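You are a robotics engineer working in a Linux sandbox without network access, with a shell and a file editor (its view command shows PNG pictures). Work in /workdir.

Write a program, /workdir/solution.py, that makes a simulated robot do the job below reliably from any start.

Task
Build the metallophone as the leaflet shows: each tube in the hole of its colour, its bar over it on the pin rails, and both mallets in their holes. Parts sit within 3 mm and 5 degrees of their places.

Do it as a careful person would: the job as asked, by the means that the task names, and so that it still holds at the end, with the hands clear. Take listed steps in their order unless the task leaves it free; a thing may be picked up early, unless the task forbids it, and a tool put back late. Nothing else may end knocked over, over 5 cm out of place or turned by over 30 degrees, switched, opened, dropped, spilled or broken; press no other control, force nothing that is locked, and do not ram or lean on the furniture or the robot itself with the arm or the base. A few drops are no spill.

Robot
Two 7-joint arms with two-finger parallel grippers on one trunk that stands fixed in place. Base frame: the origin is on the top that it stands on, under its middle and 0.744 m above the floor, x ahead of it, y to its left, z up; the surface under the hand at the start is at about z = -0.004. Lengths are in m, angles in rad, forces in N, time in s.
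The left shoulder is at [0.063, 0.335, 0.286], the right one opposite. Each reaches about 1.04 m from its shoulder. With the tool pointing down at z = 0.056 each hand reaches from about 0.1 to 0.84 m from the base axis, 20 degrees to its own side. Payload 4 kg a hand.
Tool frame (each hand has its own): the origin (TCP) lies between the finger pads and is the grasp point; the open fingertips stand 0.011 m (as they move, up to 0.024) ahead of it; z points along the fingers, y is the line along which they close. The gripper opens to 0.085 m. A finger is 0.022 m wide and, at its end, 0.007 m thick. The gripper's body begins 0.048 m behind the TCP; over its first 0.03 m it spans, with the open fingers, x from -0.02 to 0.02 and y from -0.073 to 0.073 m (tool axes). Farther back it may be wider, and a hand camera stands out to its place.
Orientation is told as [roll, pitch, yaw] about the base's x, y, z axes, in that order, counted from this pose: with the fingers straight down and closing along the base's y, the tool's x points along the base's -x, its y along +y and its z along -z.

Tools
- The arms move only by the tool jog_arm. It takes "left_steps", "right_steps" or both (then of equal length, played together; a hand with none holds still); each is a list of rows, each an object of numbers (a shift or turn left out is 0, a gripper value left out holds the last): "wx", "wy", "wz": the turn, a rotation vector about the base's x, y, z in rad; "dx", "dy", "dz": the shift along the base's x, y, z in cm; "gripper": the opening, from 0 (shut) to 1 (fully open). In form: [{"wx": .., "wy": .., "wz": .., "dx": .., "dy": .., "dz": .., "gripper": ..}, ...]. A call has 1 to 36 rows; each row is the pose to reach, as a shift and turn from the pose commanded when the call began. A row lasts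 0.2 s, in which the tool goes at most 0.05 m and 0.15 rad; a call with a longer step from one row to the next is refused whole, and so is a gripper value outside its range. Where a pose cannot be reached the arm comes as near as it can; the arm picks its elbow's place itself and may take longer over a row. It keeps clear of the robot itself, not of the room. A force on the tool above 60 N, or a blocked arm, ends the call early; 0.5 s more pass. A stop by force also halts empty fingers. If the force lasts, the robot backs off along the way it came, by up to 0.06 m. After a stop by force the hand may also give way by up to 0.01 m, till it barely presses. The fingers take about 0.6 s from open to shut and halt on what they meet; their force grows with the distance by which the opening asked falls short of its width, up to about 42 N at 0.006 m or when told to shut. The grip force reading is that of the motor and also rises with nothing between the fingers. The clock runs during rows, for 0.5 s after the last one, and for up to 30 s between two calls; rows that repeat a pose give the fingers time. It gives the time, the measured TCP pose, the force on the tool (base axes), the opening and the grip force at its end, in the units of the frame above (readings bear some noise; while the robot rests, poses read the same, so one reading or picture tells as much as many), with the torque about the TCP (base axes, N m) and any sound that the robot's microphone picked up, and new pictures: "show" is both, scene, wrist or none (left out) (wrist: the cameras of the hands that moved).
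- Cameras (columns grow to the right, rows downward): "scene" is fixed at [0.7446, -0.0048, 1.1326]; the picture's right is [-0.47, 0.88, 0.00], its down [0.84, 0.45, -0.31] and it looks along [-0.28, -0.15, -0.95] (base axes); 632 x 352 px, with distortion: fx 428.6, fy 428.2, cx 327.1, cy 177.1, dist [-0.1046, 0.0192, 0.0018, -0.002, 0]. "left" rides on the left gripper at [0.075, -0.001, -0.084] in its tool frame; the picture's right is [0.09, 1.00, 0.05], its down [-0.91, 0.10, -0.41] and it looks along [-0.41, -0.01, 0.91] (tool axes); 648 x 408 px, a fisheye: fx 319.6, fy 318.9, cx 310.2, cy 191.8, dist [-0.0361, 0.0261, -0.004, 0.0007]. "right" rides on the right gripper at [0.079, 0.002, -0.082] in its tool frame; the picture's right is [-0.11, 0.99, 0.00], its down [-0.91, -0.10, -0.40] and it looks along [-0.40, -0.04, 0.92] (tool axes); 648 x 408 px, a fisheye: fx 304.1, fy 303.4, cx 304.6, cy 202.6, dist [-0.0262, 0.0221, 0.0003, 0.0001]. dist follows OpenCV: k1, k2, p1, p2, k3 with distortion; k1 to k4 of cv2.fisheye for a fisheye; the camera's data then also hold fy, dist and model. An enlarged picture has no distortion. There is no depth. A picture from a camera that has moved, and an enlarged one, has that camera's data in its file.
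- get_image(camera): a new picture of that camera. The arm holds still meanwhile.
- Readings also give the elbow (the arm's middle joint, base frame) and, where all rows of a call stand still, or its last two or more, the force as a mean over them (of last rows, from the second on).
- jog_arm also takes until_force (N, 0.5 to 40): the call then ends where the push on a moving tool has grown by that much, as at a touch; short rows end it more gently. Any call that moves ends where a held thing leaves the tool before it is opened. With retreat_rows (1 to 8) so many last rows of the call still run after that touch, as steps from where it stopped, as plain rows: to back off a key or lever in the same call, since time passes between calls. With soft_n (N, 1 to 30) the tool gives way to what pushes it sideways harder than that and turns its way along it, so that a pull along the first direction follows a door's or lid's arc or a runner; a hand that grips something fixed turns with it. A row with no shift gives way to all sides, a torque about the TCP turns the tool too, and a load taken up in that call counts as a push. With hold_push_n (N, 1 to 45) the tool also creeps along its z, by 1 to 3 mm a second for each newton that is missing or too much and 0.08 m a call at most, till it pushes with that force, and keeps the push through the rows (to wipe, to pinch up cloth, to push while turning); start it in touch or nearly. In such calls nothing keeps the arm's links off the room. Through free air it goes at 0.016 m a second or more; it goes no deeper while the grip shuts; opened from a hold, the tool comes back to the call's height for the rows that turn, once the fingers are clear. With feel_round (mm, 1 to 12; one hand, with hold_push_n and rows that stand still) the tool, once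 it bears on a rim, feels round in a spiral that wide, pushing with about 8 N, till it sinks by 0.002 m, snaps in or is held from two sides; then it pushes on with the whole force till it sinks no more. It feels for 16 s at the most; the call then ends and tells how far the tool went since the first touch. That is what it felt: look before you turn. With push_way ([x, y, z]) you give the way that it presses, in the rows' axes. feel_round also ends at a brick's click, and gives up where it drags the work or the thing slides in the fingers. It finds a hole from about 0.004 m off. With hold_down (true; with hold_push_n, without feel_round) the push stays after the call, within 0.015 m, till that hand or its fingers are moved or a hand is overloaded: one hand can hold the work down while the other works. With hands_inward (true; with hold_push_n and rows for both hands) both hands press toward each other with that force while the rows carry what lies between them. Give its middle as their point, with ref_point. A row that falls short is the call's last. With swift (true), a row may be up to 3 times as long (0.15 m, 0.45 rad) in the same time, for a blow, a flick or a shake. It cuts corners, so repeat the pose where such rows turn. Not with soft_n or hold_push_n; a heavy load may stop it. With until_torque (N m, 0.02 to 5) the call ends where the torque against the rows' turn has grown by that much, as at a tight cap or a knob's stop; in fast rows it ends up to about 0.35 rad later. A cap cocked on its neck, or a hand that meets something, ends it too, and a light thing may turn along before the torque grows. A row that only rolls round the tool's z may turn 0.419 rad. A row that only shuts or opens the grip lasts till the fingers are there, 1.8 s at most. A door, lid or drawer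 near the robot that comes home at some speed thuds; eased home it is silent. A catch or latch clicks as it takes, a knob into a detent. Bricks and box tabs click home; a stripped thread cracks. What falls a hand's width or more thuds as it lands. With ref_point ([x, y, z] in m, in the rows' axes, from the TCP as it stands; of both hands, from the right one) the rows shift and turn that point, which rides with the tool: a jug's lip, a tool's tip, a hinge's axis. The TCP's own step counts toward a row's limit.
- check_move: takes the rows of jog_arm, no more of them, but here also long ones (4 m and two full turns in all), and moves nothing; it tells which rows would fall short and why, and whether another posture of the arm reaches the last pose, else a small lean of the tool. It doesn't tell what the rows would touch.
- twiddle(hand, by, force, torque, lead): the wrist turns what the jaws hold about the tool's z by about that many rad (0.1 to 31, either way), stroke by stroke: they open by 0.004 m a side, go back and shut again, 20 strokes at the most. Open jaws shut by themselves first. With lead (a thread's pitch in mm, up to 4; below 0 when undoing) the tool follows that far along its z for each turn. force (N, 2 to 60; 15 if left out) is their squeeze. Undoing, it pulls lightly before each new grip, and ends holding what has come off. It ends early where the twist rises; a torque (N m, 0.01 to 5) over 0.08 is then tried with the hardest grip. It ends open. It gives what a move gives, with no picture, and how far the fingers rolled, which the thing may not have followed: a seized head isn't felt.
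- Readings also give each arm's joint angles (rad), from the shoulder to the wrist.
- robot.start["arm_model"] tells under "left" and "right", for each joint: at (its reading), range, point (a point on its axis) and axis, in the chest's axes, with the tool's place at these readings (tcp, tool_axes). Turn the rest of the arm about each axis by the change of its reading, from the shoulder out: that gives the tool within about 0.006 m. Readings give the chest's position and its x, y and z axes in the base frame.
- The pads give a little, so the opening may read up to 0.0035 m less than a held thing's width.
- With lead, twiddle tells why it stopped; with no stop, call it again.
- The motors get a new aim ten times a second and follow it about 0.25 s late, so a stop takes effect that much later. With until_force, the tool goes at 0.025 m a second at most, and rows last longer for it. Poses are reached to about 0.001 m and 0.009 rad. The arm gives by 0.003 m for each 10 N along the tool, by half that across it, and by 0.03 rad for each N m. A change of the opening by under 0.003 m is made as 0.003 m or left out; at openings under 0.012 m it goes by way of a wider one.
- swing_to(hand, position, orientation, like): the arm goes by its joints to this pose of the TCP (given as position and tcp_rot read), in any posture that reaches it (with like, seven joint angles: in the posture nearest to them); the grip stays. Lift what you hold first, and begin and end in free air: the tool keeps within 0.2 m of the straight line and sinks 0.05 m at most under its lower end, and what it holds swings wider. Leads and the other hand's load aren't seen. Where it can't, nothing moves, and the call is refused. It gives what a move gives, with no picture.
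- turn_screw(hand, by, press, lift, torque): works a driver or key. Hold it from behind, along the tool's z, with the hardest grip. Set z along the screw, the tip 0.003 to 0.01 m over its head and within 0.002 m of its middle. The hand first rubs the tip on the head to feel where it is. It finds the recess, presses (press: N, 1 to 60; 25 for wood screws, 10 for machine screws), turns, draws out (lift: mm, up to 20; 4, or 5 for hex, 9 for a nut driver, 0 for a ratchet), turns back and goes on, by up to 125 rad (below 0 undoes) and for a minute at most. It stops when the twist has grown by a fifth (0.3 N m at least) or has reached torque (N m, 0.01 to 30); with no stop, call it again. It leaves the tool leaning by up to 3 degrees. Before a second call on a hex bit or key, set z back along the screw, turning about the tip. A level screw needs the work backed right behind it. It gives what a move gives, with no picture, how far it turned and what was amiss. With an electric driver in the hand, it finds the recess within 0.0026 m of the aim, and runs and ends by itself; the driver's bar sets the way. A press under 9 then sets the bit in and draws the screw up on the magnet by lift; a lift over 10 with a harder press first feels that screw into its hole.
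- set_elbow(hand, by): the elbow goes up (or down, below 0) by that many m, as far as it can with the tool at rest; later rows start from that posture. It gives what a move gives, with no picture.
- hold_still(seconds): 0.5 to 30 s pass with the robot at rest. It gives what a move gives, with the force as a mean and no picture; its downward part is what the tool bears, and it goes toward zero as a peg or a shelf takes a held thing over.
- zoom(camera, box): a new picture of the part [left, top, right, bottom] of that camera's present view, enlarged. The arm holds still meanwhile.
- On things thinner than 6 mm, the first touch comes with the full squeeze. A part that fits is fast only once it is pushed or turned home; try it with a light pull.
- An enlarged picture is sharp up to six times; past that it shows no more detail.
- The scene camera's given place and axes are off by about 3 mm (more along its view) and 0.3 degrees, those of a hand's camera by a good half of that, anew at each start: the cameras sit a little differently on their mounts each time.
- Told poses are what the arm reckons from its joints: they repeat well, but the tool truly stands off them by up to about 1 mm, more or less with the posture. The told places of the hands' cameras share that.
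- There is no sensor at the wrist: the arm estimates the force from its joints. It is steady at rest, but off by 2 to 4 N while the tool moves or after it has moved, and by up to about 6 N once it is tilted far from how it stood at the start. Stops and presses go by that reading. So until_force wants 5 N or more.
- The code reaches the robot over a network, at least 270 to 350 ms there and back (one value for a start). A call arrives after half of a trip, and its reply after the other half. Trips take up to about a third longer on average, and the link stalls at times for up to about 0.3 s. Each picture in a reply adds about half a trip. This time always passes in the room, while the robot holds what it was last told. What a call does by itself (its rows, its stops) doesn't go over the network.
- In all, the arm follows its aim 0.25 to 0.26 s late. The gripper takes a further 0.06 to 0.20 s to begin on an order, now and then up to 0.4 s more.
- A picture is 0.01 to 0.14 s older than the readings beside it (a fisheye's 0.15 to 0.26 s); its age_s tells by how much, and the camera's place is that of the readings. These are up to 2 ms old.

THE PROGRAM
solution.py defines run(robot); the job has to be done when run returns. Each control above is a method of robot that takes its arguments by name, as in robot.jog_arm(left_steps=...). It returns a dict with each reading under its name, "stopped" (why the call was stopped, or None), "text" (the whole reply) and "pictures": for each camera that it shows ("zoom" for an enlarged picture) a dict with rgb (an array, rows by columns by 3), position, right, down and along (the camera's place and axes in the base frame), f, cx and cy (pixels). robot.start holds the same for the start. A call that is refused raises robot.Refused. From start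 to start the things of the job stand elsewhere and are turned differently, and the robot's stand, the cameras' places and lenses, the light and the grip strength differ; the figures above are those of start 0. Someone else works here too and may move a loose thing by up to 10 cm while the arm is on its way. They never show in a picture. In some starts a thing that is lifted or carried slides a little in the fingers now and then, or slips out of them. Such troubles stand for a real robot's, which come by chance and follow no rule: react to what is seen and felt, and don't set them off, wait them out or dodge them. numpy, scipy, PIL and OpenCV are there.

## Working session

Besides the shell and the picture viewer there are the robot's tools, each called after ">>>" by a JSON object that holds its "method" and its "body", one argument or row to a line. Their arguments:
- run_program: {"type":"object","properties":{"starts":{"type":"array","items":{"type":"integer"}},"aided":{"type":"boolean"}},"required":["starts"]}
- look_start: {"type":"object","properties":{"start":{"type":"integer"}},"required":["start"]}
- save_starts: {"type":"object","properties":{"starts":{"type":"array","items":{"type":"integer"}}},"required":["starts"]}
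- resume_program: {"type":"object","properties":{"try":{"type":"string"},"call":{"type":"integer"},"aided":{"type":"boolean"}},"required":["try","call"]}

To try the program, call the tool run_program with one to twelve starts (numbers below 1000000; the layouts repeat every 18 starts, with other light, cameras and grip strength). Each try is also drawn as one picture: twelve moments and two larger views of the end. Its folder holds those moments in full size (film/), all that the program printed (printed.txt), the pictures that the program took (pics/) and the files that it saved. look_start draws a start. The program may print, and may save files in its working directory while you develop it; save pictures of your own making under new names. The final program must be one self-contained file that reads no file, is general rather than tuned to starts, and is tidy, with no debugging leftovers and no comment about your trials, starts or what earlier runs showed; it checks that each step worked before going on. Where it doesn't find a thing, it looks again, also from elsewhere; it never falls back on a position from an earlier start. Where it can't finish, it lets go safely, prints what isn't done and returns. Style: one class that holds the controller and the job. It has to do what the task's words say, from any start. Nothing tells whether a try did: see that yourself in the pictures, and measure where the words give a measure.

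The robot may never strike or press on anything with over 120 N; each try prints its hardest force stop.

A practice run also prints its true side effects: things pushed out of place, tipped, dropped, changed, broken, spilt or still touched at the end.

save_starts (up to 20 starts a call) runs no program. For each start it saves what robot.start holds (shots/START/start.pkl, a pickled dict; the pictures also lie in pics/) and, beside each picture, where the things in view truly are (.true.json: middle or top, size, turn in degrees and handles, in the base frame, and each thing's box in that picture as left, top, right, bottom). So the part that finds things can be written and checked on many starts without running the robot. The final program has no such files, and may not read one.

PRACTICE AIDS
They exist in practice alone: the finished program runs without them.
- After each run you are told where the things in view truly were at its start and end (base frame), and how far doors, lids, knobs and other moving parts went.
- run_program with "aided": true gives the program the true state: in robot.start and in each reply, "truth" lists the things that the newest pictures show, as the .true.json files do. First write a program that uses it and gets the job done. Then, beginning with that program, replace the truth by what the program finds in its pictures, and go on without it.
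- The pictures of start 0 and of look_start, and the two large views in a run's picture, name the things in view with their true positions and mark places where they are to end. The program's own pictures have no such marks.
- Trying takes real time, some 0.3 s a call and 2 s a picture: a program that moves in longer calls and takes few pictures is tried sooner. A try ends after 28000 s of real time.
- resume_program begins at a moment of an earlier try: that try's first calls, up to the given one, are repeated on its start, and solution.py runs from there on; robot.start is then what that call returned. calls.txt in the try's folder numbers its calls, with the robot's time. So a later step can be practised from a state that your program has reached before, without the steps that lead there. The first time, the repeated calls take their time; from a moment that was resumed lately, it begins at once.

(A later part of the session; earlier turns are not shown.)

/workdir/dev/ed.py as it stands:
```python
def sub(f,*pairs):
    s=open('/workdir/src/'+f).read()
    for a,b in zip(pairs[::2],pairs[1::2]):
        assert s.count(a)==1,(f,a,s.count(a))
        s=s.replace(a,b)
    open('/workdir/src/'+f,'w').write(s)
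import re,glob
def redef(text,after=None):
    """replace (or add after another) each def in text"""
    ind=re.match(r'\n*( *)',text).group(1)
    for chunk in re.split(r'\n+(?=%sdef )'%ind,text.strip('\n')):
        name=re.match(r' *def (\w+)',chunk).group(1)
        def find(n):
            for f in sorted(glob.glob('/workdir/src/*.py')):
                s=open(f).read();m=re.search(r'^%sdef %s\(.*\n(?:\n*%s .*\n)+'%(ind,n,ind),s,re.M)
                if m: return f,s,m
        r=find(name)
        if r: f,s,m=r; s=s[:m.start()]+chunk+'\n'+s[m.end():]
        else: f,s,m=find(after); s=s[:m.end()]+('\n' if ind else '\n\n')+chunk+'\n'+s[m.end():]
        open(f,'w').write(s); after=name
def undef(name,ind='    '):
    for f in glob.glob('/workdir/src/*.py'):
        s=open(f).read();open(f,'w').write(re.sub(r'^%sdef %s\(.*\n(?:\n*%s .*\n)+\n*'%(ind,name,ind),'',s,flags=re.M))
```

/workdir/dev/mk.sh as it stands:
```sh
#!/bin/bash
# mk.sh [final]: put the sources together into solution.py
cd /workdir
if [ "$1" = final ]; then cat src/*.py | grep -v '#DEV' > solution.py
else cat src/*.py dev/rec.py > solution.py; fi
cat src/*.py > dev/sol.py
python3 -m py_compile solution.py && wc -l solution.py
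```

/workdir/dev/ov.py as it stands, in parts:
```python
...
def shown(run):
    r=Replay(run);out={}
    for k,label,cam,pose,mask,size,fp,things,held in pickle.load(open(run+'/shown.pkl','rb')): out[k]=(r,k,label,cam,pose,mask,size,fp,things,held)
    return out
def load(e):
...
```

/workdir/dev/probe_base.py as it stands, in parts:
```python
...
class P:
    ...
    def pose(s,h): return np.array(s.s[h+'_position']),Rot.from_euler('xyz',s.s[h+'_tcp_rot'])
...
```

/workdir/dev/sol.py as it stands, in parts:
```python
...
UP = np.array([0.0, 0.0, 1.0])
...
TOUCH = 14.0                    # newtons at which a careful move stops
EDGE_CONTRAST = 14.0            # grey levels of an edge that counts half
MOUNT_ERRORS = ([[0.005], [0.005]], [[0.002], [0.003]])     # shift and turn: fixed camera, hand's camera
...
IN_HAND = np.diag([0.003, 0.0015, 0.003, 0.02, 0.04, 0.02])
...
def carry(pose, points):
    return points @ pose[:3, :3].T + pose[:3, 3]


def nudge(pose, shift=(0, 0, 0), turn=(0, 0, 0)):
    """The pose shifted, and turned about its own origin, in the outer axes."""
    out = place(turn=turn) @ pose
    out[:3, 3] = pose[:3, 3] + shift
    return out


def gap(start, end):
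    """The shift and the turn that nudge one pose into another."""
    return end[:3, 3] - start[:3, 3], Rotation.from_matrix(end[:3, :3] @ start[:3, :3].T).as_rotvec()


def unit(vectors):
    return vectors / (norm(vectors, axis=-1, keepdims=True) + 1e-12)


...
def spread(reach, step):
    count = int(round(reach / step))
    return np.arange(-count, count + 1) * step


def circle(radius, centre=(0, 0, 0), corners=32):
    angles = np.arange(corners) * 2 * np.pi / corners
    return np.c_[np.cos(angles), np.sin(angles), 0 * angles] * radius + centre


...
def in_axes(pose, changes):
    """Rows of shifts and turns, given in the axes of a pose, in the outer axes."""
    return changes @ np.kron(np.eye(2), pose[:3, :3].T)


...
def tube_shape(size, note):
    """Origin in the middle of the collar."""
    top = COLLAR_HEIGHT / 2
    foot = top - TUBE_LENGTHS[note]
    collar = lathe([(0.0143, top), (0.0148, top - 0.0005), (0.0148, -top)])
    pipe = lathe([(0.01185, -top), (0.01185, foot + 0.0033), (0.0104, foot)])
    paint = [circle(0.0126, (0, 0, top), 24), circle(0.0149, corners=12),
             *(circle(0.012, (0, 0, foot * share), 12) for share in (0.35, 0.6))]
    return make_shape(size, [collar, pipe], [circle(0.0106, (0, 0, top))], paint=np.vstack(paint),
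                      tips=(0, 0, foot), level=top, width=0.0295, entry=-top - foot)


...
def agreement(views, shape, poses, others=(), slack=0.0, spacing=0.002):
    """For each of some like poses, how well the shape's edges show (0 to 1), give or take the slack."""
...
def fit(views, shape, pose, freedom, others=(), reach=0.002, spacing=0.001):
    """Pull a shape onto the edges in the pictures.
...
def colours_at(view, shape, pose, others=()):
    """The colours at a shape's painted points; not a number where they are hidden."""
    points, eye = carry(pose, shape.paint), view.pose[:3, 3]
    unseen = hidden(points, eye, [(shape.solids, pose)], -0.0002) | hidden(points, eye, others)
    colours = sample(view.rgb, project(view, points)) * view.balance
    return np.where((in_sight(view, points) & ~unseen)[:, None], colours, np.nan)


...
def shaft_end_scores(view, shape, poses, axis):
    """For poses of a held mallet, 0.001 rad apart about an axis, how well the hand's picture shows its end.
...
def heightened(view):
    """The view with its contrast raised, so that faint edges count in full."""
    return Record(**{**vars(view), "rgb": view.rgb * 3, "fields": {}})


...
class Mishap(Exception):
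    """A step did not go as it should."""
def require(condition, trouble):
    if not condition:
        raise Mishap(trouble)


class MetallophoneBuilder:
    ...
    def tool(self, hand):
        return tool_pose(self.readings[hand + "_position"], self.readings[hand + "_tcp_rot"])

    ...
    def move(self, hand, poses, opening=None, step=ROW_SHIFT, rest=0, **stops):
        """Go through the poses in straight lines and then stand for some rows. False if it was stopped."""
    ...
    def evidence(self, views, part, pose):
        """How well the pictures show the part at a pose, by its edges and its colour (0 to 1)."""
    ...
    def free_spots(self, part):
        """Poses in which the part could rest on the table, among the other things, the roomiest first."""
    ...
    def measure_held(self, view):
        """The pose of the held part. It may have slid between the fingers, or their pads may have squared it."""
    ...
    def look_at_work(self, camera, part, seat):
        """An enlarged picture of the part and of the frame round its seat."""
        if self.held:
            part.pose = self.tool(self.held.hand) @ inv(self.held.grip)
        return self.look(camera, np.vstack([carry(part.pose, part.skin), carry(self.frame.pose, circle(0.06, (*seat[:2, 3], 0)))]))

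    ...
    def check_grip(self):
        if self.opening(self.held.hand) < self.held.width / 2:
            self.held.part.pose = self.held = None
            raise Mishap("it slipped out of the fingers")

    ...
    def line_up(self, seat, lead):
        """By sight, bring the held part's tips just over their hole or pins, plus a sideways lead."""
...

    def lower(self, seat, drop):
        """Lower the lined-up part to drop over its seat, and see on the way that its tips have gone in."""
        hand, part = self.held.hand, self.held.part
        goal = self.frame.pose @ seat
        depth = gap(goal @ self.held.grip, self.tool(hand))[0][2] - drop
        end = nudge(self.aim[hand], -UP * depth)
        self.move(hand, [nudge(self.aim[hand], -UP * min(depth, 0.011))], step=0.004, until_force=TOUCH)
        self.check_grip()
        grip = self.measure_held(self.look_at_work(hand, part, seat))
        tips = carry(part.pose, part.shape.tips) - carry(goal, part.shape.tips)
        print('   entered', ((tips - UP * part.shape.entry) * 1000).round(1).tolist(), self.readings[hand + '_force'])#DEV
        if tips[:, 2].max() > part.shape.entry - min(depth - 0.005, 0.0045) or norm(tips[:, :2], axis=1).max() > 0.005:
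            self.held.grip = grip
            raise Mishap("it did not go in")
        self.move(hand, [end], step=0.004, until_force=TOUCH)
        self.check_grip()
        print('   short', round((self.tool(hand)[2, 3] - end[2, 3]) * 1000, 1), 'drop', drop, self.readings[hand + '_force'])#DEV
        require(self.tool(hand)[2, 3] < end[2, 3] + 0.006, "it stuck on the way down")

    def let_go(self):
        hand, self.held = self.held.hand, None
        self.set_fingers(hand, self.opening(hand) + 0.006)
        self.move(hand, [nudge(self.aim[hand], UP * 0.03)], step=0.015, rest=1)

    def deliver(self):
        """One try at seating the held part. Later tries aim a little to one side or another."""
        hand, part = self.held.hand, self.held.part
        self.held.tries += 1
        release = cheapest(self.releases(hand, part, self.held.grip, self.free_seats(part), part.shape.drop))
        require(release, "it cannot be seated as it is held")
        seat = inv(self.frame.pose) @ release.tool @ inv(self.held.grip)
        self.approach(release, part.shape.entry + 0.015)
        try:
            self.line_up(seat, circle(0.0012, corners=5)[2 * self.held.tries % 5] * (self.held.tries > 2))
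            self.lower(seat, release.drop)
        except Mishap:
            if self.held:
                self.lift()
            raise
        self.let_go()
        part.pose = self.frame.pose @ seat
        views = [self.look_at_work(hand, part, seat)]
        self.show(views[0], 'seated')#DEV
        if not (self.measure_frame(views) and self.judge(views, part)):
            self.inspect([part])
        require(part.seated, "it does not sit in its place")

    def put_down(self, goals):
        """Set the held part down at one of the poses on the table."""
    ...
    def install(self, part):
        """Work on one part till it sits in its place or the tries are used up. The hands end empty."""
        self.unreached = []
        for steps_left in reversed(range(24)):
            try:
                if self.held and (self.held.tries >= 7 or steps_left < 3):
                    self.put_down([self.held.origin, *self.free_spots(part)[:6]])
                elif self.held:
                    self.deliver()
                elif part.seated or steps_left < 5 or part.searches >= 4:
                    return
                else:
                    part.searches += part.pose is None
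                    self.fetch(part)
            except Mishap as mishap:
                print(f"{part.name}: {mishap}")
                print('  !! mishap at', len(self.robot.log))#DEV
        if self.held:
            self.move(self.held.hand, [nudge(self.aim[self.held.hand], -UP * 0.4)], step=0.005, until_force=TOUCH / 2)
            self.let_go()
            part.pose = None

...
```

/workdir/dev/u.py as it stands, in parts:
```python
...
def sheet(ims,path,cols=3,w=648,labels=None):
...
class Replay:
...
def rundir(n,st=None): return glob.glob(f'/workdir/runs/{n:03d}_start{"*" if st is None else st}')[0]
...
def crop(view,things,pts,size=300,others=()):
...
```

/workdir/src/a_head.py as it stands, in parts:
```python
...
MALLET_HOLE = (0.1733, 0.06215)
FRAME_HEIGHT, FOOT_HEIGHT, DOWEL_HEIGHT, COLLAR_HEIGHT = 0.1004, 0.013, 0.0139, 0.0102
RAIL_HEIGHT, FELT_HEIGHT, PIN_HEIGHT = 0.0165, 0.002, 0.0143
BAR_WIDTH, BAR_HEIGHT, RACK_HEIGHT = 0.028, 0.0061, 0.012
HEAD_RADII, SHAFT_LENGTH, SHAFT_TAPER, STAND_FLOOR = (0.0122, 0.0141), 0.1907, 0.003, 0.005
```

View /workdir/v/s.png

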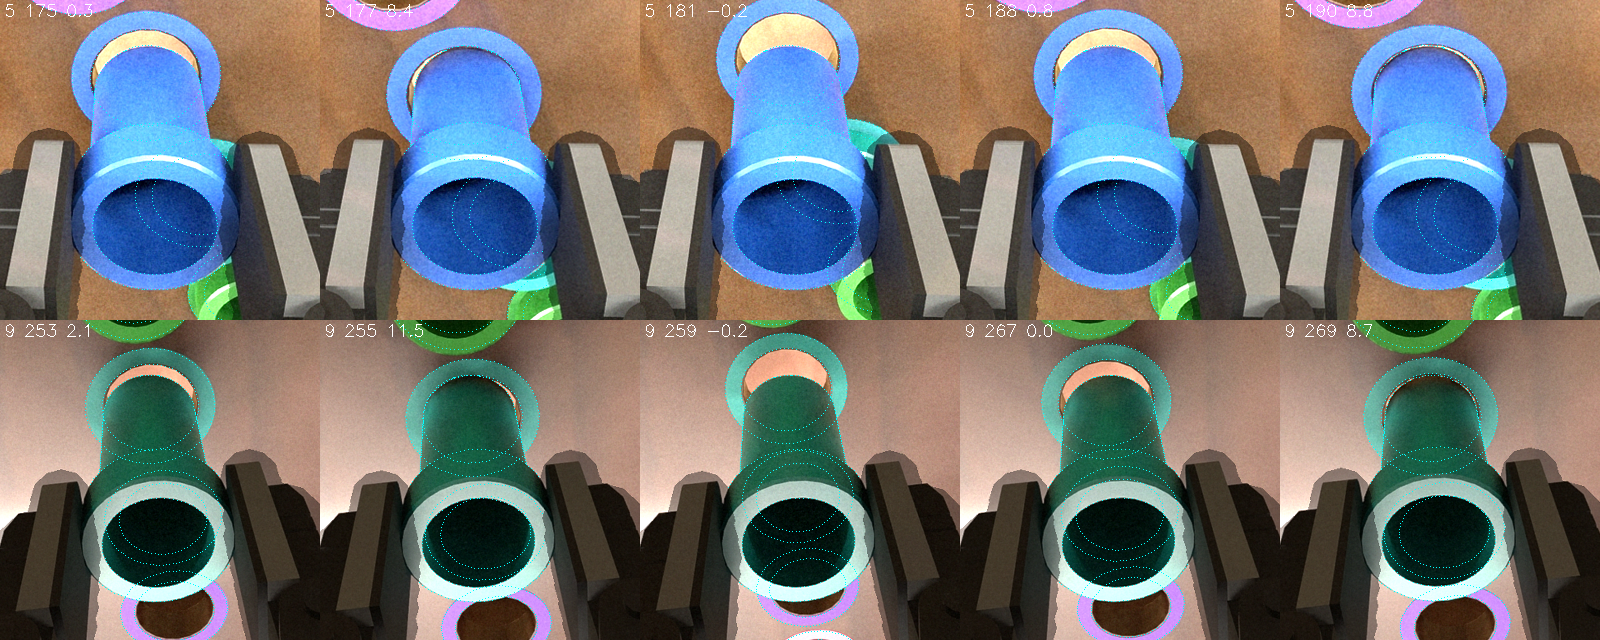

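```bash
cd /workdir/dev && for s in 0 1 5 9; do echo == $s; sed -n '/^first mallet/,$p' ../runs/010_start$s/printed.txt | grep -E '^[a-z]+ mallet|pick|closed|!! [^m]|found' | sed 's/np.float64//g; s/array//; s/ mallet//; s/  */ /g' | cut -c1-75 | uniq -c | sed 's/  */ /g' | head -32; done
```

```text
== 0
 1 first right 859.6 514
 1 pick 0.63 [-0.3, -0.7, -0.1] [0, -1, 2]
 1 closed -1.81 [-0.1, 0.1, 0.4] [2, -4, -2]
 1 !! stopped 543 stopped in row 4 (right hand): the force on the tool change
 1 first: it stuck on the way down
 1 !! stopped 562 stopped in row 3 (right hand): the force on the tool change
 1 first: it stuck on the way down
 2 first: it did not go in
 1 !! stopped 621 stopped in row 4 (right hand): the force on the tool change
 1 first: it stuck on the way down
 1 first: it did not go in
 1 !! stopped 666 stopped in row 3 (right hand): the force on the tool change
 1 first: it stuck on the way down
 1 !! stopped 670 stopped in row 4 (right hand): the force on the tool change
 1 !! 672 heard: thud
 1 first left 1062.6 673
 1 pick 0.15 [-5.2, -5.3, 0.0] [6, -4, 1]
 1 first: it is no longer where it was seen
 1 !! follow 0.75 [-0.1, 1.0, -0.4] [0, 0, -2]
 1 found first ((0.66), ([0.13 , 0.1649, 0.0953]), (1.0))
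 1 found second ((0.32), ([0.4127, 0.2237, 0.0957]), (1.0))
 1 first left 1152.4 724
 1 pick 0.77 [-0.0, -1.6, 0.0] [35, 7, 3]
 1 closed -1.81 [-0.2, 0.3, 0.2] [2, 2, 0]
 1 !! stopped 741 stopped in row 4 (left hand): the force on the tool changed
 1 first: it stuck on the way down
 1 second None 1250.9 776
 1 second: neither hand can take it
 1 !! follow 0.74 [-0.4, 0.9, -0.4] [0, 0, 0]
 1 found second ((0.32), ([0.3952, 0.2106, 0.0954]), (1.0))
 1 second None 1357.8 821
 1 second: neither hand can take it
== 1
 1 first left 776.8 472
 1 pick 0.67 [-0.4, -1.5, -0.1] [8, -10, 1]
 1 closed -0.72 [-0.4, -0.1, 0.2] [5, 0, 2]
 1 second right 843.3 514
 1 pick 0.73 [0.6, -1.0, -0.2] [30, 19, -6]
 1 closed -0.72 [-0.0, -0.2, -0.2] [1, -1, 3]
 7 second: it did not go in
 1 !! stopped 610 stopped in row 5 (right hand): the force on the tool change
 1 second right 970.2 613
 1 pick 0.17 [-0.0, 0.1, 0.0] [-11, 5, 0]
 1 second: it is no longer where it was seen
 1 !! follow 0.72 [0.5, 1.5, -0.0] [0, 0, 0]
 1 found second ((0.47), ([ 0.4112, -0.216 , -0.0876]), (0.04))
 1 second left 1042.8 660
 1 pick 0.21 [1.5, -0.3, -0.1] [11, -12, -6]
 1 second: it is no longer where it was seen
 1 !! follow 0.71 [0.1, -0.0, -0.0] [0, 0, -2]
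 1 found second ((0.49), ([ 0.4117, -0.2172, -0.0877]), (0.04))
 1 second left 1143.8 708
 1 pick 0.20 [0.2, -1.6, -0.0] [21, -23, 3]
 1 second: it is no longer where it was seen
 1 !! follow 0.72 [-0.1, 0.0, -0.0] [0, 0, 1]
 1 found second ((0.48), ([ 0.4115, -0.2166, -0.0876]), (0.04))
 1 second left 1244.5 758
 1 pick 0.21 [1.2, -1.8, -0.1] [21, -21, -11]
 1 second: it is no longer where it was seen
 1 !! follow 0.71 [0.1, -0.1, -0.1] [0, 0, -1]
 1 found second ((0.48), ([ 0.4115, -0.2168, -0.0876]), (0.04))
 1 second left 1350.8 808
 1 pick 0.19 [-0.5, 0.1, -0.1] [16, -18, 15]
 1 second: it is no longer where it was seen
== 5
 1 first left 888.8 558
 1 pick 0.61 [-0.0, 0.1, -0.0] [21, 18, 0]
 1 closed -0.72 [0.0, 0.1, -0.0] [4, -2, -1]
 1 first: it did not go in
 1 !! stopped 609 stopped in row 4 (left hand): the force on the tool changed
 1 first: it stuck on the way down
 1 first: it did not go in
 1 !! stopped 642 stopped in row 4 (left hand): the force on the tool changed
 1 first: it stuck on the way down
 1 first: it did not go in
 1 first: it has turned in the fingers
 1 !! stopped 671 stopped in row 4 (left hand): the force on the tool changed
 1 first: it stuck on the way down
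 1 !! stopped 675 stopped in row 5 (left hand): the force on the tool changed
 1 first right 1048.6 678
 1 pick 0.19 [-2.3, -1.8, -0.0] [4, 3, 0]
 1 first: it is no longer where it was seen
 1 !! follow 0.76 [-0.8, -0.1, -0.3] [0, 0, -2]
 1 found first ((0.49), ([-0.0629, 0.1055, -0.0875]), (0.05))
 1 first None 1132.5 728
 1 first: neither hand can take it
 1 !! follow 0.76 [0.0, 0.2, -0.2] [0, 0, 0]
 1 found first ((0.46), ([-0.0615, 0.1053, -0.0873]), (0.05))
 1 first None 1233.8 772
 1 first: neither hand can take it
 1 !! follow 0.76 [-0.0, -0.1, -0.2] [0, 0, 0]
 1 found first ((0.53), ([-0.0628, 0.105 , -0.0871]), (0.05))
 1 first None 1329.6 815
 1 first: neither hand can take it
 1 !! follow 0.76 [-0.0, 0.1, -0.1] [0, 0, 0]
 1 found first ((0.46), ([-0.063, 0.105, -0.087]), (0.05))
 1 first None 1431.7 859
== 9
 1 first left 1151.0 667
 1 pick 0.71 [-0.2, -0.2, -0.0] [9, -9, -4]
 1 closed -1.31 [-0.8, -0.6, 0.5] [-5, 3, 5]
 1 !! stopped 686 stopped in row 14 (left hand): the force on the tool change
 1 first: it stuck on the way down
 1 !! stopped 698 stopped in row 15 (left hand): the force on the tool change
 1 first: it stuck on the way down
 1 !! stopped 712 stopped in row 14 (left hand): the force on the tool change
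 1 first: it stuck on the way down
 1 !! stopped 749 stopped in row 14 (left hand): the force on the tool change
 1 first: it stuck on the way down
 1 !! stopped 766 stopped in row 14 (left hand): the force on the tool change
 1 first: it stuck on the way down
 1 !! stopped 775 stopped in row 14 (left hand): the force on the tool change
 1 first: it stuck on the way down
 1 !! stopped 784 stopped in row 14 (left hand): the force on the tool change
 1 first: it stuck on the way down
 1 first right 1338.5 791
 1 pick 0.05 [1.8, -1.5, -0.0] [6, -11, 1]
 1 first: it is no longer where it was seen
 1 !! check left hand would fall short: row 27, 28, 29, 31 (row 27: joint 6, 
 1 !! check left hand would fall short: row 15, 16, 17, 18 (row 15: joint 6 a
 1 !! follow 0.74 [-0.4, 0.5, -0.3] [0, 0, -1]
 1 found first ((0.42), ([ 0.385 , 0.1681, -0.0911]), (0.05))
 1 first None 1421.4 838
 1 first: neither hand can take it
 1 !! follow 0.75 [-0.2, -0.1, -0.4] [0, 0, -1]
 1 found first ((0.38), ([ 0.3709, 0.1675, -0.0907]), (0.05))
 1 first None 1519.4 881
 1 first: neither hand can take it
 1 !! follow 0.76 [0.1, 0.1, -0.3] [0, 0, 1]
 1 found first ((0.39), ([ 0.3824, 0.1684, -0.0904]), (0.05))
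```

```bash
cd /workdir/dev && sed -n '/^first mallet/,$p' ../runs/010_start9/printed.txt | grep -E 'held|entered|short|stopped' | head -12 | cut -c1-200; cat > t23.py <<'EOF'
from ov import *
r=Replay(rundir(10,9));print(r.log[686][2]['stopped'])
ims=[];labs=[]
for run,st,k,name in ((10,9,685,'first'),(10,9,690,'first'),(10,1,662,'second'),(10,1,710,'second')):
    S=shown(rundir(run,st));k=min(j for j in S if j>=k)
    e=S[k];b,v,l=load(e);p=b.P[name+' mallet']
    ims.append(crop(v,[(p.shape,p.pose),(b.frame.shape,b.frame.pose)],carry(p.pose,p.skin),400));labs.append(f'{st} {k} {b.readings[v.camera+"_force"][2]}')
    print(b.evidence([v],p,p.pose),b.dbg,np.nanmedian(colours_at(v,p.shape,p.pose),0))
sheet(ims,'../v/s.png',4,400,labs)
EOF
python3 t23.py
```

```text
   held 0.75 [-0.3, 0.5, 0.5] [-3, -13, -1]
   held 0.76 [0.1, -0.0, -0.1] [0, -1, -1]
   held 0.77 [0.1, 0.0, -0.1] [-1, -3, -1]
   entered [[-1.4, -0.7, -6.6]] [-1.0, 0.5, 2.4]
  !! stopped 686 stopped in row 14 (left hand): the force on the tool changed by as much as was asked; the commanded pose now lies on the row's line, as far along as t
   short 45.1 drop 0.0 [-2.0, 0.1, 1.5]
   held 0.53 [-1.9, 0.6, 1.9] [-11, -67, -1]
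   held 0.63 [0.9, 0.1, -0.5] [2, -5, 0]
   held 0.63 [0.5, -0.0, -0.4] [-1, -1, 0]
   entered [[0.5, -1.0, -7.3]] [-2.0, 1.5, 0.7]
  !! stopped 698 stopped in row 15 (left hand): the force on the tool changed by as much as was asked; the commanded pose now lies on the row's line, as far along as t
   short 43.7 drop 0.0 [-1.6, 1.2, -0.6]
stopped in row 14 (left hand): the force on the tool changed by as much as was asked; the commanded pose now lies on the row's line, as far along as the tool got
0.7314713168359033 (np.float64(0.76), np.float64(0.71)) [35.3015 29.7691 30.1976]
0.3292851611695514 (np.float64(0.76), np.float64(0.14)) [41.2465 29.0812 16.7861]
0.1966013477992957 (np.float64(0.37), np.float64(0.1)) [100.2375  77.8757  42.2223]
0.20374174945353066 (np.float64(0.39), np.float64(0.11)) [110.2481  82.0021  48.0175]
```

View /workdir/v/s.png

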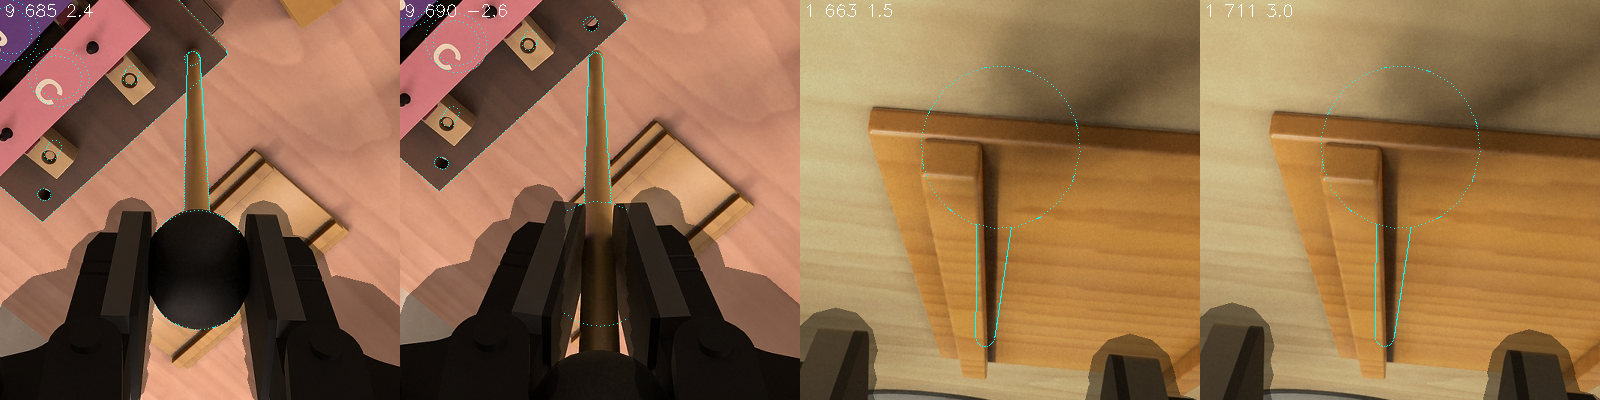

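```bash
cd /workdir/dev && ls ../runs/010_start9 ../runs/010_start9/film; sed -n '684,688p' ../runs/010_start9/calls.txt | cut -c1-200; python3 - <<'EOF'
from ov import *
S=shown(rundir(10,9));b,v,l=load(S[685]);r=S[685][0]
for k in (684,686):
    e=r.log[k][2];print({n:e['left_'+n] for n in('position','tcp_rot','elbow','joint angles','force','torque')})
print(r.log[686][2]['text'][:900])
print(b.frame.pose, b.P['second mallet'].pose[:3,3])
EOF
grep leaflet ../runs/010_start9/printed.txt
```

```text
../runs/010_start9:
calls.txt
film
film.png
log.pkl
pics
printed.txt
shown.pkl
solution.py

../runs/010_start9/film:
00_0s.png
01_51s.png
02_108s.png
03_204s.png
04_332s.png
05_493s.png
06_724s.png
07_892s.png
08_1100s.png
09_1355s.png
10_1622s.png
11_1822s.png
684 1185.3 s jog_arm
685 1185.7 s zoom
686 1189.7 s jog_arm
687 1191.9 s jog_arm
688 1192.2 s check_move
{'position': [0.2302, -0.1144, 0.3156], 'tcp_rot': [0.0, 0.024, 1.316], 'elbow': [0.1541, 0.1942, 0.6731], 'joint angles': [1.002, 0.408, -0.297, 1.335, 0.105, 1.395, 0.532], 'force': [-1.0, 0.5, 2.4], 'torque': [-0.03, -0.2, 0.0]}
{'position': [0.231, -0.1147, 0.2716], 'tcp_rot': [-0.004, 0.023, 1.316], 'elbow': [0.1591, 0.186, 0.668], 'joint angles': [1.0, 0.433, -0.298, 1.442, 0.12, 1.264, 0.522], 'force': [-2.0, 0.1, 1.5], 'torque': [0.03, -0.53, 0.09]}
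clock: 1189.7
left_position: [0.231, -0.1147, 0.2716]
left_tcp_rot: [-0.004, 0.023, 1.316]
left_force: [-2.0, 0.1, 1.5]
left_torque: [0.03, -0.53, 0.09]
left_gripper_width: 0.0184
left_grip_force: 18.7
left_joint angles: [1.0, 0.433, -0.298, 1.442, 0.12, 1.264, 0.522]
left_elbow: [0.1591, 0.186, 0.668]
right_position: [0.3929, -0.5336, 0.3995]
right_tcp_rot: [0.002, -0.003, -1.787]
right_force: [0.5, -1.8, -0.3]
right_torque: [0.21, 0.04, 0.08]
right_gripper_width: 0.0853
right_grip_force: 0.0
right_joint angles: [-0.543, 0.18, 0.012, 1.363, 0.0, 1.597, 1.908]
right_elbow: [0.122, -0.3731, 0.7001]
left joints allow a turn about the tool's z of: [3.316, -4.363]
chest position: [-0.0, 0.0, 0.2858]
chest axes: [[1.0, 0.0, 0.0], [0.0, 1.0, 0.0], [0.0, 0.0, 1.0]]
stopped in row 14 (left hand): the force on the tool changed by as much as was asked; the commanded pose now lies on the row's line
[[-0.5022 -0.8648 -0.0021  0.3765]
 [ 0.8648 -0.5022  0.0017 -0.2363]
 [-0.0025 -0.0009  1.      0.1032]
 [ 0.      0.      0.      1.    ]] [ 0.1669 -0.1916  0.2009]
leaflet 0.7603897803785484 0.0 [-0.2818  0.1833 -0.1038] [0.     0.0001 0.1029]
```

```bash
cd /workdir/dev && python3 - <<'EOF'
from ed import *
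sub('c_shapes.py','[(0.0143, top), (0.0148, top - 0.0005), (0.0148, -top)]','[(0.0145, top), (0.015, top - 0.0005), (0.015, -top)]',
 '[(0.01185, -top), (0.01185, foot + 0.0033), (0.0104, foot)]','[(0.012, -top), (0.012, foot + 0.003), (0.0102, foot)]',
 'circle(0.0149, corners=12)','circle(0.0151, corners=12)','circle(0.012, (0, 0, foot * share), 12)','circle(0.0121, (0, 0, foot * share), 12)','circle(0.0106, (0, 0, top))','circle(0.01072, (0, 0, top))','width=0.0295','width=0.03')
sub('a_head.py','EDGE_CONTRAST =','GIVE = 0.0003                   # how far the arm gives way to each newton\nEDGE_CONTRAST =',
 'CELL = ','LEADS = np.array([[0, 0], [0, 0], [13, 0], [-13, 0], [0, 10], [0, -10], [26, 0], [-26, 0]]) * 1e-4   # aim of each try\nCELL = ')
redef('''
    def lower(self, seat, drop):
        """Lower the lined-up part to drop over its seat, in stages so short that it can't slide far in the fingers."""
        def binds(depth, wiggle=0.0):
            pose = nudge(aim, -UP * depth) @ inv(self.held.grip)
            twist = wiggle / max(norm(part.shape.tips[0, :2]), 0.01)
            poses = [nudge(pose, wiggle * way, UP * twist * way[0]) for way in circle(1, corners=6)] * 2 if wiggle else []
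            arrived = self.move(hand, [one @ self.held.grip for one in (*poses, pose)], step=0.004, until_force=TOUCH)
            self.check_grip()
            lag = self.tool(hand)[2, 3] - top[2, 3] + depth
            print('   sink %.1f%s lag %.1f force %.1f' % (depth * 1000, ' wiggle' * bool(wiggle), lag * 1000, self.readings[hand + "_force"][2] - idle))#DEV
            return not arrived or (self.readings[hand + "_force"][2] - idle + lag / GIVE) / 2 > 4

        hand, part = self.held.hand, self.held.part
        aim, top, idle = self.aim[hand], self.tool(hand), self.readings[hand + "_force"][2]
        goal = self.frame.pose @ seat
        whole = gap(goal @ self.held.grip, top)[0][2] - drop
        first = min(whole, 0.011)
        stuck = binds(first - 0.004) or binds(first)
        grip = self.measure_held(self.look_at_work(hand, part, seat))
        tips = carry(part.pose, part.shape.tips) - carry(goal, part.shape.tips) - UP * part.shape.entry
        print('   entered', (tips * 1000).round(1).tolist())#DEV
        if -tips[:, 2].max() < (0.002 if stuck else min(whole - 0.005, 0.0045)) or norm(tips[:, :2], axis=1).max() > 0.005:
            self.held.grip = grip
            raise Mishap("it did not go in")
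        for depth in np.linspace(first, whole, 1 + int(np.ceil((whole - first) / 0.015)))[not stuck:]:
            if binds(depth) and (depth < whole or drop > 0.002):
                require(not (binds(depth, 0.001) and binds(depth, 0.002)), "it stuck on the way down")
''')
sub('i_work.py','self.line_up(seat, circle(0.0012, corners=5)[2 * self.held.tries % 5] * (self.held.tries > 2))','self.line_up(seat, release.tool[:3, :2] @ LEADS[(self.held.tries - 1) % len(LEADS)] * [1, 1, 0])',
'if self.held and (self.held.tries >= 7 or steps_left < 3):','if self.held and (self.held.tries >= 6 and part.kind != "mallet" or steps_left < 3):',
'self.put_down([self.held.origin, *self.free_spots(part)[:6]])','self.put_down([self.held.origin] * (part.kind != "mallet") + self.free_spots(part)[:6])')
EOF
./mk.sh; cat > t24.py <<'EOF'
from ov import *
import sol
for run,st in ((14,0),(14,17),(15,5),(15,9)):
    S=shown(rundir(run,st));ks=sorted(S);last=None
    for k in ks:
        if S[k][2]=='held': last=k
        elif S[k][2]=='obs' and last and k-last<=2:
            b,v,l=load(S[last]);p=b.P[S[last][-1]];tool=b.tool(v.camera);_,o,_=load(S[k]);last=None
            pose=fit([v],p.shape,p.pose,in_axes(tool,IN_HAND),(),.002)
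            if p.kind=='mallet':
                a=spread(.05,.001);poses=[nudge(pose,turn=tool[:3,1]*x) for x in a];h=heightened(v)
                sc=shaft_end_scores(h,p.shape,[nudge(pose,turn=tool[:3,1]*x) for x in spread(.35,.001)],tool[:3,1])[300:401]
                pose=fit([h],p.shape.stub,poses[sc.argmax()],in_axes(tool,np.eye(6)[3:5]*.01),(),.0008,.0005)
            tip=carry(pose,p.shape.tips)[0]
            if tip[2]-b.frame.pose[2,3]>.012: continue
            side=unit(np.cross(tip-o.pose[:3,3],UP));fr=np.array([np.r_[side,0,0,0],np.r_[UP,0,0,0]])*.003
            f=fit([o],Record(**{**vars(b.frame.shape),'drawn':[]}),b.frame.pose,fr,[(p.shape.solids,pose)],.002,.0003);q=fit([o],p.shape,pose,fr,(),.003,.0003)
            d=gap(pose,q)[0]-gap(b.frame.pose,f)[0]
            print(run,st,k,'true-est: along tool x %.2f  z %.2f'%(d@side/(side@tool[:3,0])*1000,d[2]*1000),agreement([o],p.shape,[q]).round(2))
EOF
python3 t24.py
```

```text
1631 solution.py
14 0 93 true-est: along tool x 0.13  z 0.86 [0.89]
14 0 133 true-est: along tool x 0.23  z 0.37 [0.87]
14 0 169 true-est: along tool x 0.39  z 0.86 [0.89]
14 0 206 true-est: along tool x 0.32  z 0.49 [0.9]
14 0 226 true-est: along tool x 0.02  z 0.56 [0.88]
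14 17 104 true-est: along tool x 0.70  z 0.40 [0.77]
14 17 121 true-est: along tool x 0.89  z 0.16 [0.87]
14 17 187 true-est: along tool x 0.99  z -1.33 [0.86]
14 17 210 true-est: along tool x 0.64  z -1.37 [0.81]
15 5 87 true-est: along tool x -0.11  z -0.06 [0.89]
15 5 102 true-est: along tool x 0.19  z -0.64 [0.88]
15 5 117 true-est: along tool x -0.25  z -0.15 [0.9]
15 5 134 true-est: along tool x -0.06  z -0.44 [0.91]
15 5 150 true-est: along tool x 0.13  z -0.13 [0.89]
15 9 84 true-est: along tool x -0.26  z -0.01 [0.83]
15 9 104 true-est: along tool x -0.25  z 0.10 [0.86]
15 9 119 true-est: along tool x -0.22  z -0.28 [0.89]
15 9 139 true-est: along tool x -0.05  z -0.28 [0.83]
15 9 156 true-est: along tool x -0.27  z 0.12 [0.8]
```

```bash
cd /workdir/dev && python3 - <<'EOF'
from ed import *
sub('a_head.py','0.1004, 0.013, 0.0139','0.1004, 0.0138, 0.0139','0.1907, 0.003, 0.005','0.19, 0.0035, 0.0057')
EOF
./mk.sh
```

```text
1631 solution.py
```

>>> {"method": "run_program", "body": {
  "starts": [2,3,4,6,7,8]
}}

```text
start 2: the program ran to its end; ended at 1097 s after 661 calls; force stops 0; side effects: none; picture: runs/016_start2/film.png
truly, at the start (base frame, m): red resonator tube middle [0.33, -0.065, 0.037], turned 74.0 degrees; red tone bar middle [0.562, -0.075, 0.011], turned -2.0 degrees; orange resonator tube middle [0.27, 0.592, 0.032], turned 92.0 degrees; orange tone bar middle [0.512, 0.661, 0.011], turned 177.0 degrees; yellow resonator tube middle [0.328, -0.128, 0.028], turned 51.0 degrees; yellow tone bar middle [0.507, -0.068, 0.011], turned -10.0 degrees; green resonator tube middle [0.135, 0.625, 0.026], turned 133.0 degrees; green tone bar middle [0.346, 0.605, 0.011], turned 15.0 degrees; teal resonator tube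 middle [0.179, 0.423, 0.023], turned 65.0 degrees; teal tone bar middle [0.456, 0.642, 0.011], turned 4.0 degrees; blue resonator tube middle [0.311, 0.012, 0.02], turned 64.0 degrees; blue tone bar middle [0.627, -0.082, 0.011], turned 2.0 degrees; purple resonator tube middle [0.189, 0.524, 0.017], turned 110.0 degrees; purple tone bar middle [0.394, 0.622, 0.011], turned -172.0 degrees; pink resonator tube middle [0.359, -0.195, 0.016], turned 71.0 degrees; pink tone bar middle [0.445, -0.058, 0.011], turned -174.0 degrees
truly, at the end (base frame, m): red resonator tube middle [0.403, 0.115, 0.065], turned 75.0 degrees; red tone bar middle [0.403, 0.114, 0.118], turned 100.0 degrees; orange resonator tube middle [0.396, 0.151, 0.07], turned 54.0 degrees; orange tone bar middle [0.397, 0.151, 0.118], turned 100.0 degrees; yellow resonator tube middle [0.39, 0.187, 0.074], turned 99.0 degrees; yellow tone bar middle [0.39, 0.187, 0.118], turned 100.0 degrees; green resonator tube middle [0.383, 0.224, 0.076], turned 12.0 degrees; green tone bar middle [0.384, 0.225, 0.118], turned 100.0 degrees; teal resonator tube middle [0.377, 0.261, 0.079], turned 0.0 degrees; teal tone bar middle [0.378, 0.262, 0.118], turned 100.0 degrees; blue resonator tube middle [0.37, 0.298, 0.082], turned 107.0 degrees; blue tone bar middle [0.371, 0.298, 0.118], turned 100.0 degrees; purple resonator tube middle [0.364, 0.335, 0.085], turned 22.0 degrees; purple tone bar middle [0.365, 0.335, 0.118], turned 100.0 degrees; pink resonator tube middle [0.358, 0.372, 0.086], turned 111.0 degrees; pink tone bar middle [0.357, 0.372, 0.118], turned 100.0 degrees

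start 3: the program ran to its end; ended at 987 s after 609 calls; force stops 0; side effects: none; picture: runs/016_start3/film.png
truly, at the start (base frame, m): red resonator tube middle [0.25, 0.364, 0.033], turned 80.0 degrees; red tone bar middle [0.603, 0.461, 0.008], turned -47.0 degrees; orange resonator tube middle [0.338, -0.092, 0.029], turned 50.0 degrees; orange tone bar middle [0.464, -0.163, 0.008], turned -8.0 degrees; yellow resonator tube middle [0.339, -0.249, 0.025], turned 93.0 degrees; yellow tone bar middle [0.481, 0.562, 0.008], turned -34.0 degrees; green resonator tube middle [0.312, -0.129, 0.023], turned 114.0 degrees; green tone bar middle [0.522, 0.529, 0.008], turned -28.0 degrees; teal resonator tube middle [0.342, -0.182, 0.02], turned 84.0 degrees; teal tone bar middle [0.573, -0.173, 0.008], turned 179.0 degrees; blue resonator tube middle [0.312, 0.354, 0.017], turned 89.0 degrees; blue tone bar middle [0.517, -0.163, 0.008], turned 171.0 degrees; purple resonator tube middle [0.368, 0.489, 0.014], turned 93.0 degrees; purple tone bar middle [0.559, 0.494, 0.008], turned -34.0 degrees; pink resonator tube middle [0.276, 0.539, 0.013], turned 76.0 degrees; pink tone bar middle [0.415, -0.16, 0.008], turned -14.0 degrees
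truly, at the end (base frame, m): red resonator tube middle [0.405, 0.042, 0.06], turned 54.0 degrees; red tone bar middle [0.405, 0.042, 0.111], turned 84.0 degrees; orange resonator tube middle [0.409, 0.076, 0.064], turned 82.0 degrees; orange tone bar middle [0.409, 0.077, 0.111], turned 84.0 degrees; yellow resonator tube middle [0.413, 0.112, 0.068], turned 139.0 degrees; yellow tone bar middle [0.413, 0.112, 0.111], turned 84.0 degrees; green resonator tube middle [0.416, 0.147, 0.07], turned 161.0 degrees; green tone bar middle [0.417, 0.147, 0.111], turned 84.0 degrees; teal resonator tube middle [0.42, 0.183, 0.073], turned 132.0 degrees; teal tone bar middle [0.42, 0.183, 0.111], turned 84.0 degrees; blue resonator tube middle [0.424, 0.219, 0.076], turned 29.0 degrees; blue tone bar middle [0.424, 0.219, 0.111], turned 84.0 degrees; purple resonator tube middle [0.428, 0.254, 0.079], turned 25.0 degrees; purple tone bar middle [0.428, 0.254, 0.111], turned 84.0 degrees; pink resonator tube middle [0.432, 0.29, 0.08], turned -60.0 degrees; pink tone bar middle [0.431, 0.289, 0.111], turned 84.0 degrees

start 4: the program ran to its end; ended at 1083 s after 668 calls; force stops 0; side effects: none; picture: runs/016_start4/film.png
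truly, at the start (base frame, m): red resonator tube middle [0.424, -0.472, 0.037], turned 101.0 degrees; red tone bar middle [0.615, -0.406, 0.009], turned 29.0 degrees; orange resonator tube middle [0.148, -0.063, 0.033], turned 167.0 degrees; orange tone bar middle [0.231, 0.108, 0.009], turned -149.0 degrees; yellow resonator tube middle [0.108, 0.201, 0.028], turned 145.0 degrees; yellow tone bar middle [0.665, -0.376, 0.009], turned -151.0 degrees; green resonator tube middle [0.185, -0.027, 0.026], turned 124.0 degrees; green tone bar middle [0.568, -0.438, 0.009], turned -151.0 degrees; teal resonator tube middle [0.61, -0.538, 0.023], turned 93.0 degrees; teal tone bar middle [0.373, 0.213, 0.009], turned 52.0 degrees; blue resonator tube middle [0.36, -0.313, 0.02], turned 74.0 degrees; blue tone bar middle [0.278, 0.147, 0.009], turned -150.0 degrees; purple resonator tube middle [0.115, 0.011, 0.017], turned 133.0 degrees; purple tone bar middle [0.329, 0.173, 0.009], turned 39.0 degrees; pink resonator tube middle [0.528, -0.535, 0.016], turned 111.0 degrees; pink tone bar middle [0.716, -0.338, 0.009], turned -156.0 degrees
truly, at the end (base frame, m): red resonator tube middle [0.482, -0.287, 0.067], turned 118.0 degrees; red tone bar middle [0.482, -0.287, 0.123], turned 121.0 degrees; orange resonator tube middle [0.462, -0.253, 0.072], turned 75.0 degrees; orange tone bar middle [0.461, -0.254, 0.123], turned 121.0 degrees; yellow resonator tube middle [0.442, -0.22, 0.076], turned 69.0 degrees; yellow tone bar middle [0.442, -0.22, 0.123], turned 121.0 degrees; green resonator tube middle [0.421, -0.186, 0.078], turned 68.0 degrees; green tone bar middle [0.422, -0.186, 0.123], turned 121.0 degrees; teal resonator tube middle [0.401, -0.153, 0.081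], turned -66.0 degrees; teal tone bar middle [0.401, -0.153, 0.123], turned 121.0 degrees; blue resonator tube middle [0.381, -0.119, 0.084], turned 119.0 degrees; blue tone bar middle [0.381, -0.12, 0.123], turned 122.0 degrees; purple resonator tube middle [0.361, -0.086, 0.088], turned 74.0 degrees; purple tone bar middle [0.361, -0.086, 0.123], turned 121.0 degrees; pink resonator tube middle [0.34, -0.053, 0.089], turned 167.0 degrees; pink tone bar middle [0.34, -0.053, 0.123], turned 121.0 degrees

start 6: the program ran to its end; ended at 1752 s after 1029 calls; force stops 0; side effects: none; picture: runs/016_start6/film.png
truly, at the start (base frame, m): red resonator tube middle [0.59, -0.448, 0.03], turned 176.0 degrees; red tone bar middle [0.221, 0.108, 0.006], turned -139.0 degrees; orange resonator tube middle [0.698, -0.488, 0.026], turned 138.0 degrees; orange tone bar middle [0.336, 0.216, 0.006], turned -144.0 degrees; yellow resonator tube middle [0.085, 0.03, 0.022], turned -180.0 degrees; yellow tone bar middle [0.719, -0.338, 0.006], turned -164.0 degrees; green resonator tube middle [0.485, -0.383, 0.02], turned 135.0 degrees; green tone bar middle [0.815, -0.29, 0.006], turned 25.0 degrees; teal resonator tube middle [0.121, -0.058, 0.017], turned 132.0 degrees; teal tone bar middle [0.302, 0.181, 0.006], turned -141.0 degrees; blue resonator tube middle [0.073, 0.147, 0.014], turned 154.0 degrees; blue tone bar middle [0.767, -0.314, 0.006], turned -158.0 degrees; purple resonator tube middle [0.643, -0.262, 0.011], turned 150.0 degrees; purple tone bar middle [0.262, 0.142, 0.006], turned 32.0 degrees; pink resonator tube middle [0.215, -0.016, 0.01], turned 139.0 degrees; pink tone bar middle [0.672, -0.368, 0.006], turned -167.0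 degrees
truly, at the end (base frame, m): red resonator tube middle [0.543, -0.22, 0.057], turned -179.0 degrees; red tone bar middle [0.543, -0.221, 0.109], turned 139.0 degrees; orange resonator tube middle [0.516, -0.197, 0.062], turned 169.0 degrees; orange tone bar middle [0.516, -0.197, 0.109], turned 140.0 degrees; yellow resonator tube middle [0.488, -0.174, 0.066], turned 130.0 degrees; yellow tone bar middle [0.488, -0.173, 0.109], turned 140.0 degrees; green resonator tube middle [0.461, -0.151, 0.068], turned 165.0 degrees; green tone bar middle [0.461, -0.15, 0.109], turned 140.0 degrees; teal resonator tube middle [0.433, -0.127, 0.071], turned 86.0 degrees; teal tone bar middle [0.434, -0.127, 0.109], turned 140.0 degrees; blue resonator tube middle [0.406, -0.104, 0.074], turned 75.0 degrees; blue tone bar middle [0.407, -0.104, 0.109], turned 140.0 degrees; purple resonator tube middle [0.379, -0.081, 0.076], turned -165.0 degrees; purple tone bar middle [0.378, -0.081, 0.109], turned 140.0 degrees; pink resonator tube middle [0.352, -0.057, 0.077], turned 139.0 degrees; pink tone bar middle [0.351, -0.057, 0.109], turned 140.0 degrees

start 7: the program ran to its end; ended at 879 s after 545 calls; force stops 0; side effects: none; picture: runs/016_start7/film.png
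truly, at the start (base frame, m): red resonator tube middle [0.602, -0.373, 0.044], turned 148.0 degrees; red tone bar middle [0.248, 0.107, 0.015], turned -131.0 degrees; orange resonator tube middle [0.665, -0.322, 0.039], turned 140.0 degrees; orange tone bar middle [0.366, 0.225, 0.015], turned -128.0 degrees; yellow resonator tube middle [0.238, 0.0, 0.035], turned 135.0 degrees; yellow tone bar middle [0.793, -0.405, 0.015], turned -110.0 degrees; green resonator tube middle [0.202, -0.16, 0.033], turned 168.0 degrees; green tone bar middle [0.795, -0.347, 0.015], turned 75.0 degrees; teal resonator tube middle [0.161, -0.104, 0.03], turned 160.0 degrees; teal tone bar middle [0.29, 0.143, 0.015], turned 49.0 degrees; blue resonator tube middle [0.183, 0.073, 0.026], turned 166.0 degrees; blue tone bar middle [0.807, -0.291, 0.015], turned -98.0 degrees; purple resonator tube middle [0.714, -0.496, 0.023], turned 123.0 degrees; purple tone bar middle [0.782, -0.459, 0.015], turned 67.0 degrees; pink resonator tube middle [0.68, -0.454, 0.022], turned -170.0 degrees; pink tone bar middle [0.324, 0.186, 0.015], turned -131.0 degrees
truly, at the end (base frame, m): red tone bar middle [0.58, -0.256, 0.132], turned 136.0 degrees; orange resonator tube middle [0.552, -0.228, 0.079], turned 139.0 degrees; orange tone bar middle [0.552, -0.228, 0.132], turned -44.0 degrees; yellow resonator tube middle [0.523, -0.2, 0.084], turned 60.0 degrees; yellow tone bar middle [0.523, -0.201, 0.132], turned 136.0 degrees; green resonator tube middle [0.495, -0.172, 0.086], turned 121.0 degrees; green tone bar middle [0.495, -0.172, 0.132], turned 136.0 degrees; teal resonator tube middle [0.466, -0.145, 0.089], turned 178.0 degrees; teal tone bar middle [0.467, -0.145, 0.132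], turned 136.0 degrees; blue resonator tube middle [0.437, -0.117, 0.092], turned 107.0 degrees; blue tone bar middle [0.436, -0.117, 0.132], turned 135.0 degrees; purple resonator tube middle [0.407, -0.088, 0.096], turned 166.0 degrees; purple tone bar middle [0.409, -0.089, 0.132], turned 136.0 degrees; pink resonator tube middle [0.379, -0.06, 0.097], turned -110.0 degrees; pink tone bar middle [0.38, -0.061, 0.132], turned 136.0 degrees; pin rail middle [0.511, -0.127, 0.126], turned 139.0 degrees

start 8: the program ran to its end; ended at 1010 s after 613 calls; force stops 0; side effects: none; picture: runs/016_start8/film.png
truly, at the start (base frame, m): red resonator tube middle [0.174, -0.072, 0.035], turned 120.0 degrees; red tone bar middle [0.273, 0.135, 0.012], turned -133.0 degrees; orange resonator tube middle [0.782, -0.483, 0.031], turned 155.0 degrees; orange tone bar middle [0.741, -0.279, 0.012], turned -119.0 degrees; yellow resonator tube middle [0.229, -0.125, 0.027], turned 139.0 degrees; yellow tone bar middle [0.767, -0.228, 0.012], turned 62.0 degrees; green resonator tube middle [0.752, -0.404, 0.025], turned 122.0 degrees; green tone bar middle [0.241, 0.086, 0.012], turned -122.0 degrees; teal resonator tube middle [0.66, -0.395, 0.022], turned 158.0 degrees; teal tone bar middle [0.344, 0.227, 0.012], turned 41.0 degrees; blue resonator tube middle [0.171, -0.004, 0.02], turned 124.0 degrees; blue tone bar middle [0.304, 0.182, 0.012], turned -146.0 degrees; purple resonator tube middle [0.077, -0.045, 0.017], turned 136.0 degrees; purple tone bar middle [0.796, -0.171, 0.012], turned 42.0 degrees; pink resonator tube middle [0.604, -0.337, 0.016], turned 165.0 degrees; pink tone bar middle [0.72, -0.333, 0.012], turned -116.0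 degrees
truly, at the end (base frame, m): red resonator tube middle [0.563, -0.21, 0.061], turned 75.0 degrees; red tone bar middle [0.563, -0.21, 0.111], turned 141.0 degrees; orange resonator tube middle [0.536, -0.188, 0.065], turned -133.0 degrees; orange tone bar middle [0.536, -0.188, 0.111], turned 140.0 degrees; yellow resonator tube middle [0.509, -0.166, 0.069], turned 120.0 degrees; yellow tone bar middle [0.51, -0.166, 0.111], turned 141.0 degrees; green resonator tube middle [0.483, -0.144, 0.071], turned 150.0 degrees; green tone bar middle [0.483, -0.144, 0.111], turned 141.0 degrees; teal tone bar middle [0.456, -0.122, 0.111], turned 140.0 degrees; blue resonator tube middle [0.43, -0.1, 0.076], turned 141.0 degrees; blue tone bar middle [0.43, -0.101, 0.111], turned 141.0 degrees; purple resonator tube middle [0.403, -0.079, 0.079], turned 150.0 degrees; purple tone bar middle [0.403, -0.078, 0.111], turned 140.0 degrees; pink resonator tube middle [0.375, -0.057, 0.08], turned -150.0 degrees; pink tone bar middle [0.377, -0.057, 0.111], turned 141.0 degrees; pin rail middle [0.445, -0.163, 0.105], turned 138.0 degrees
```

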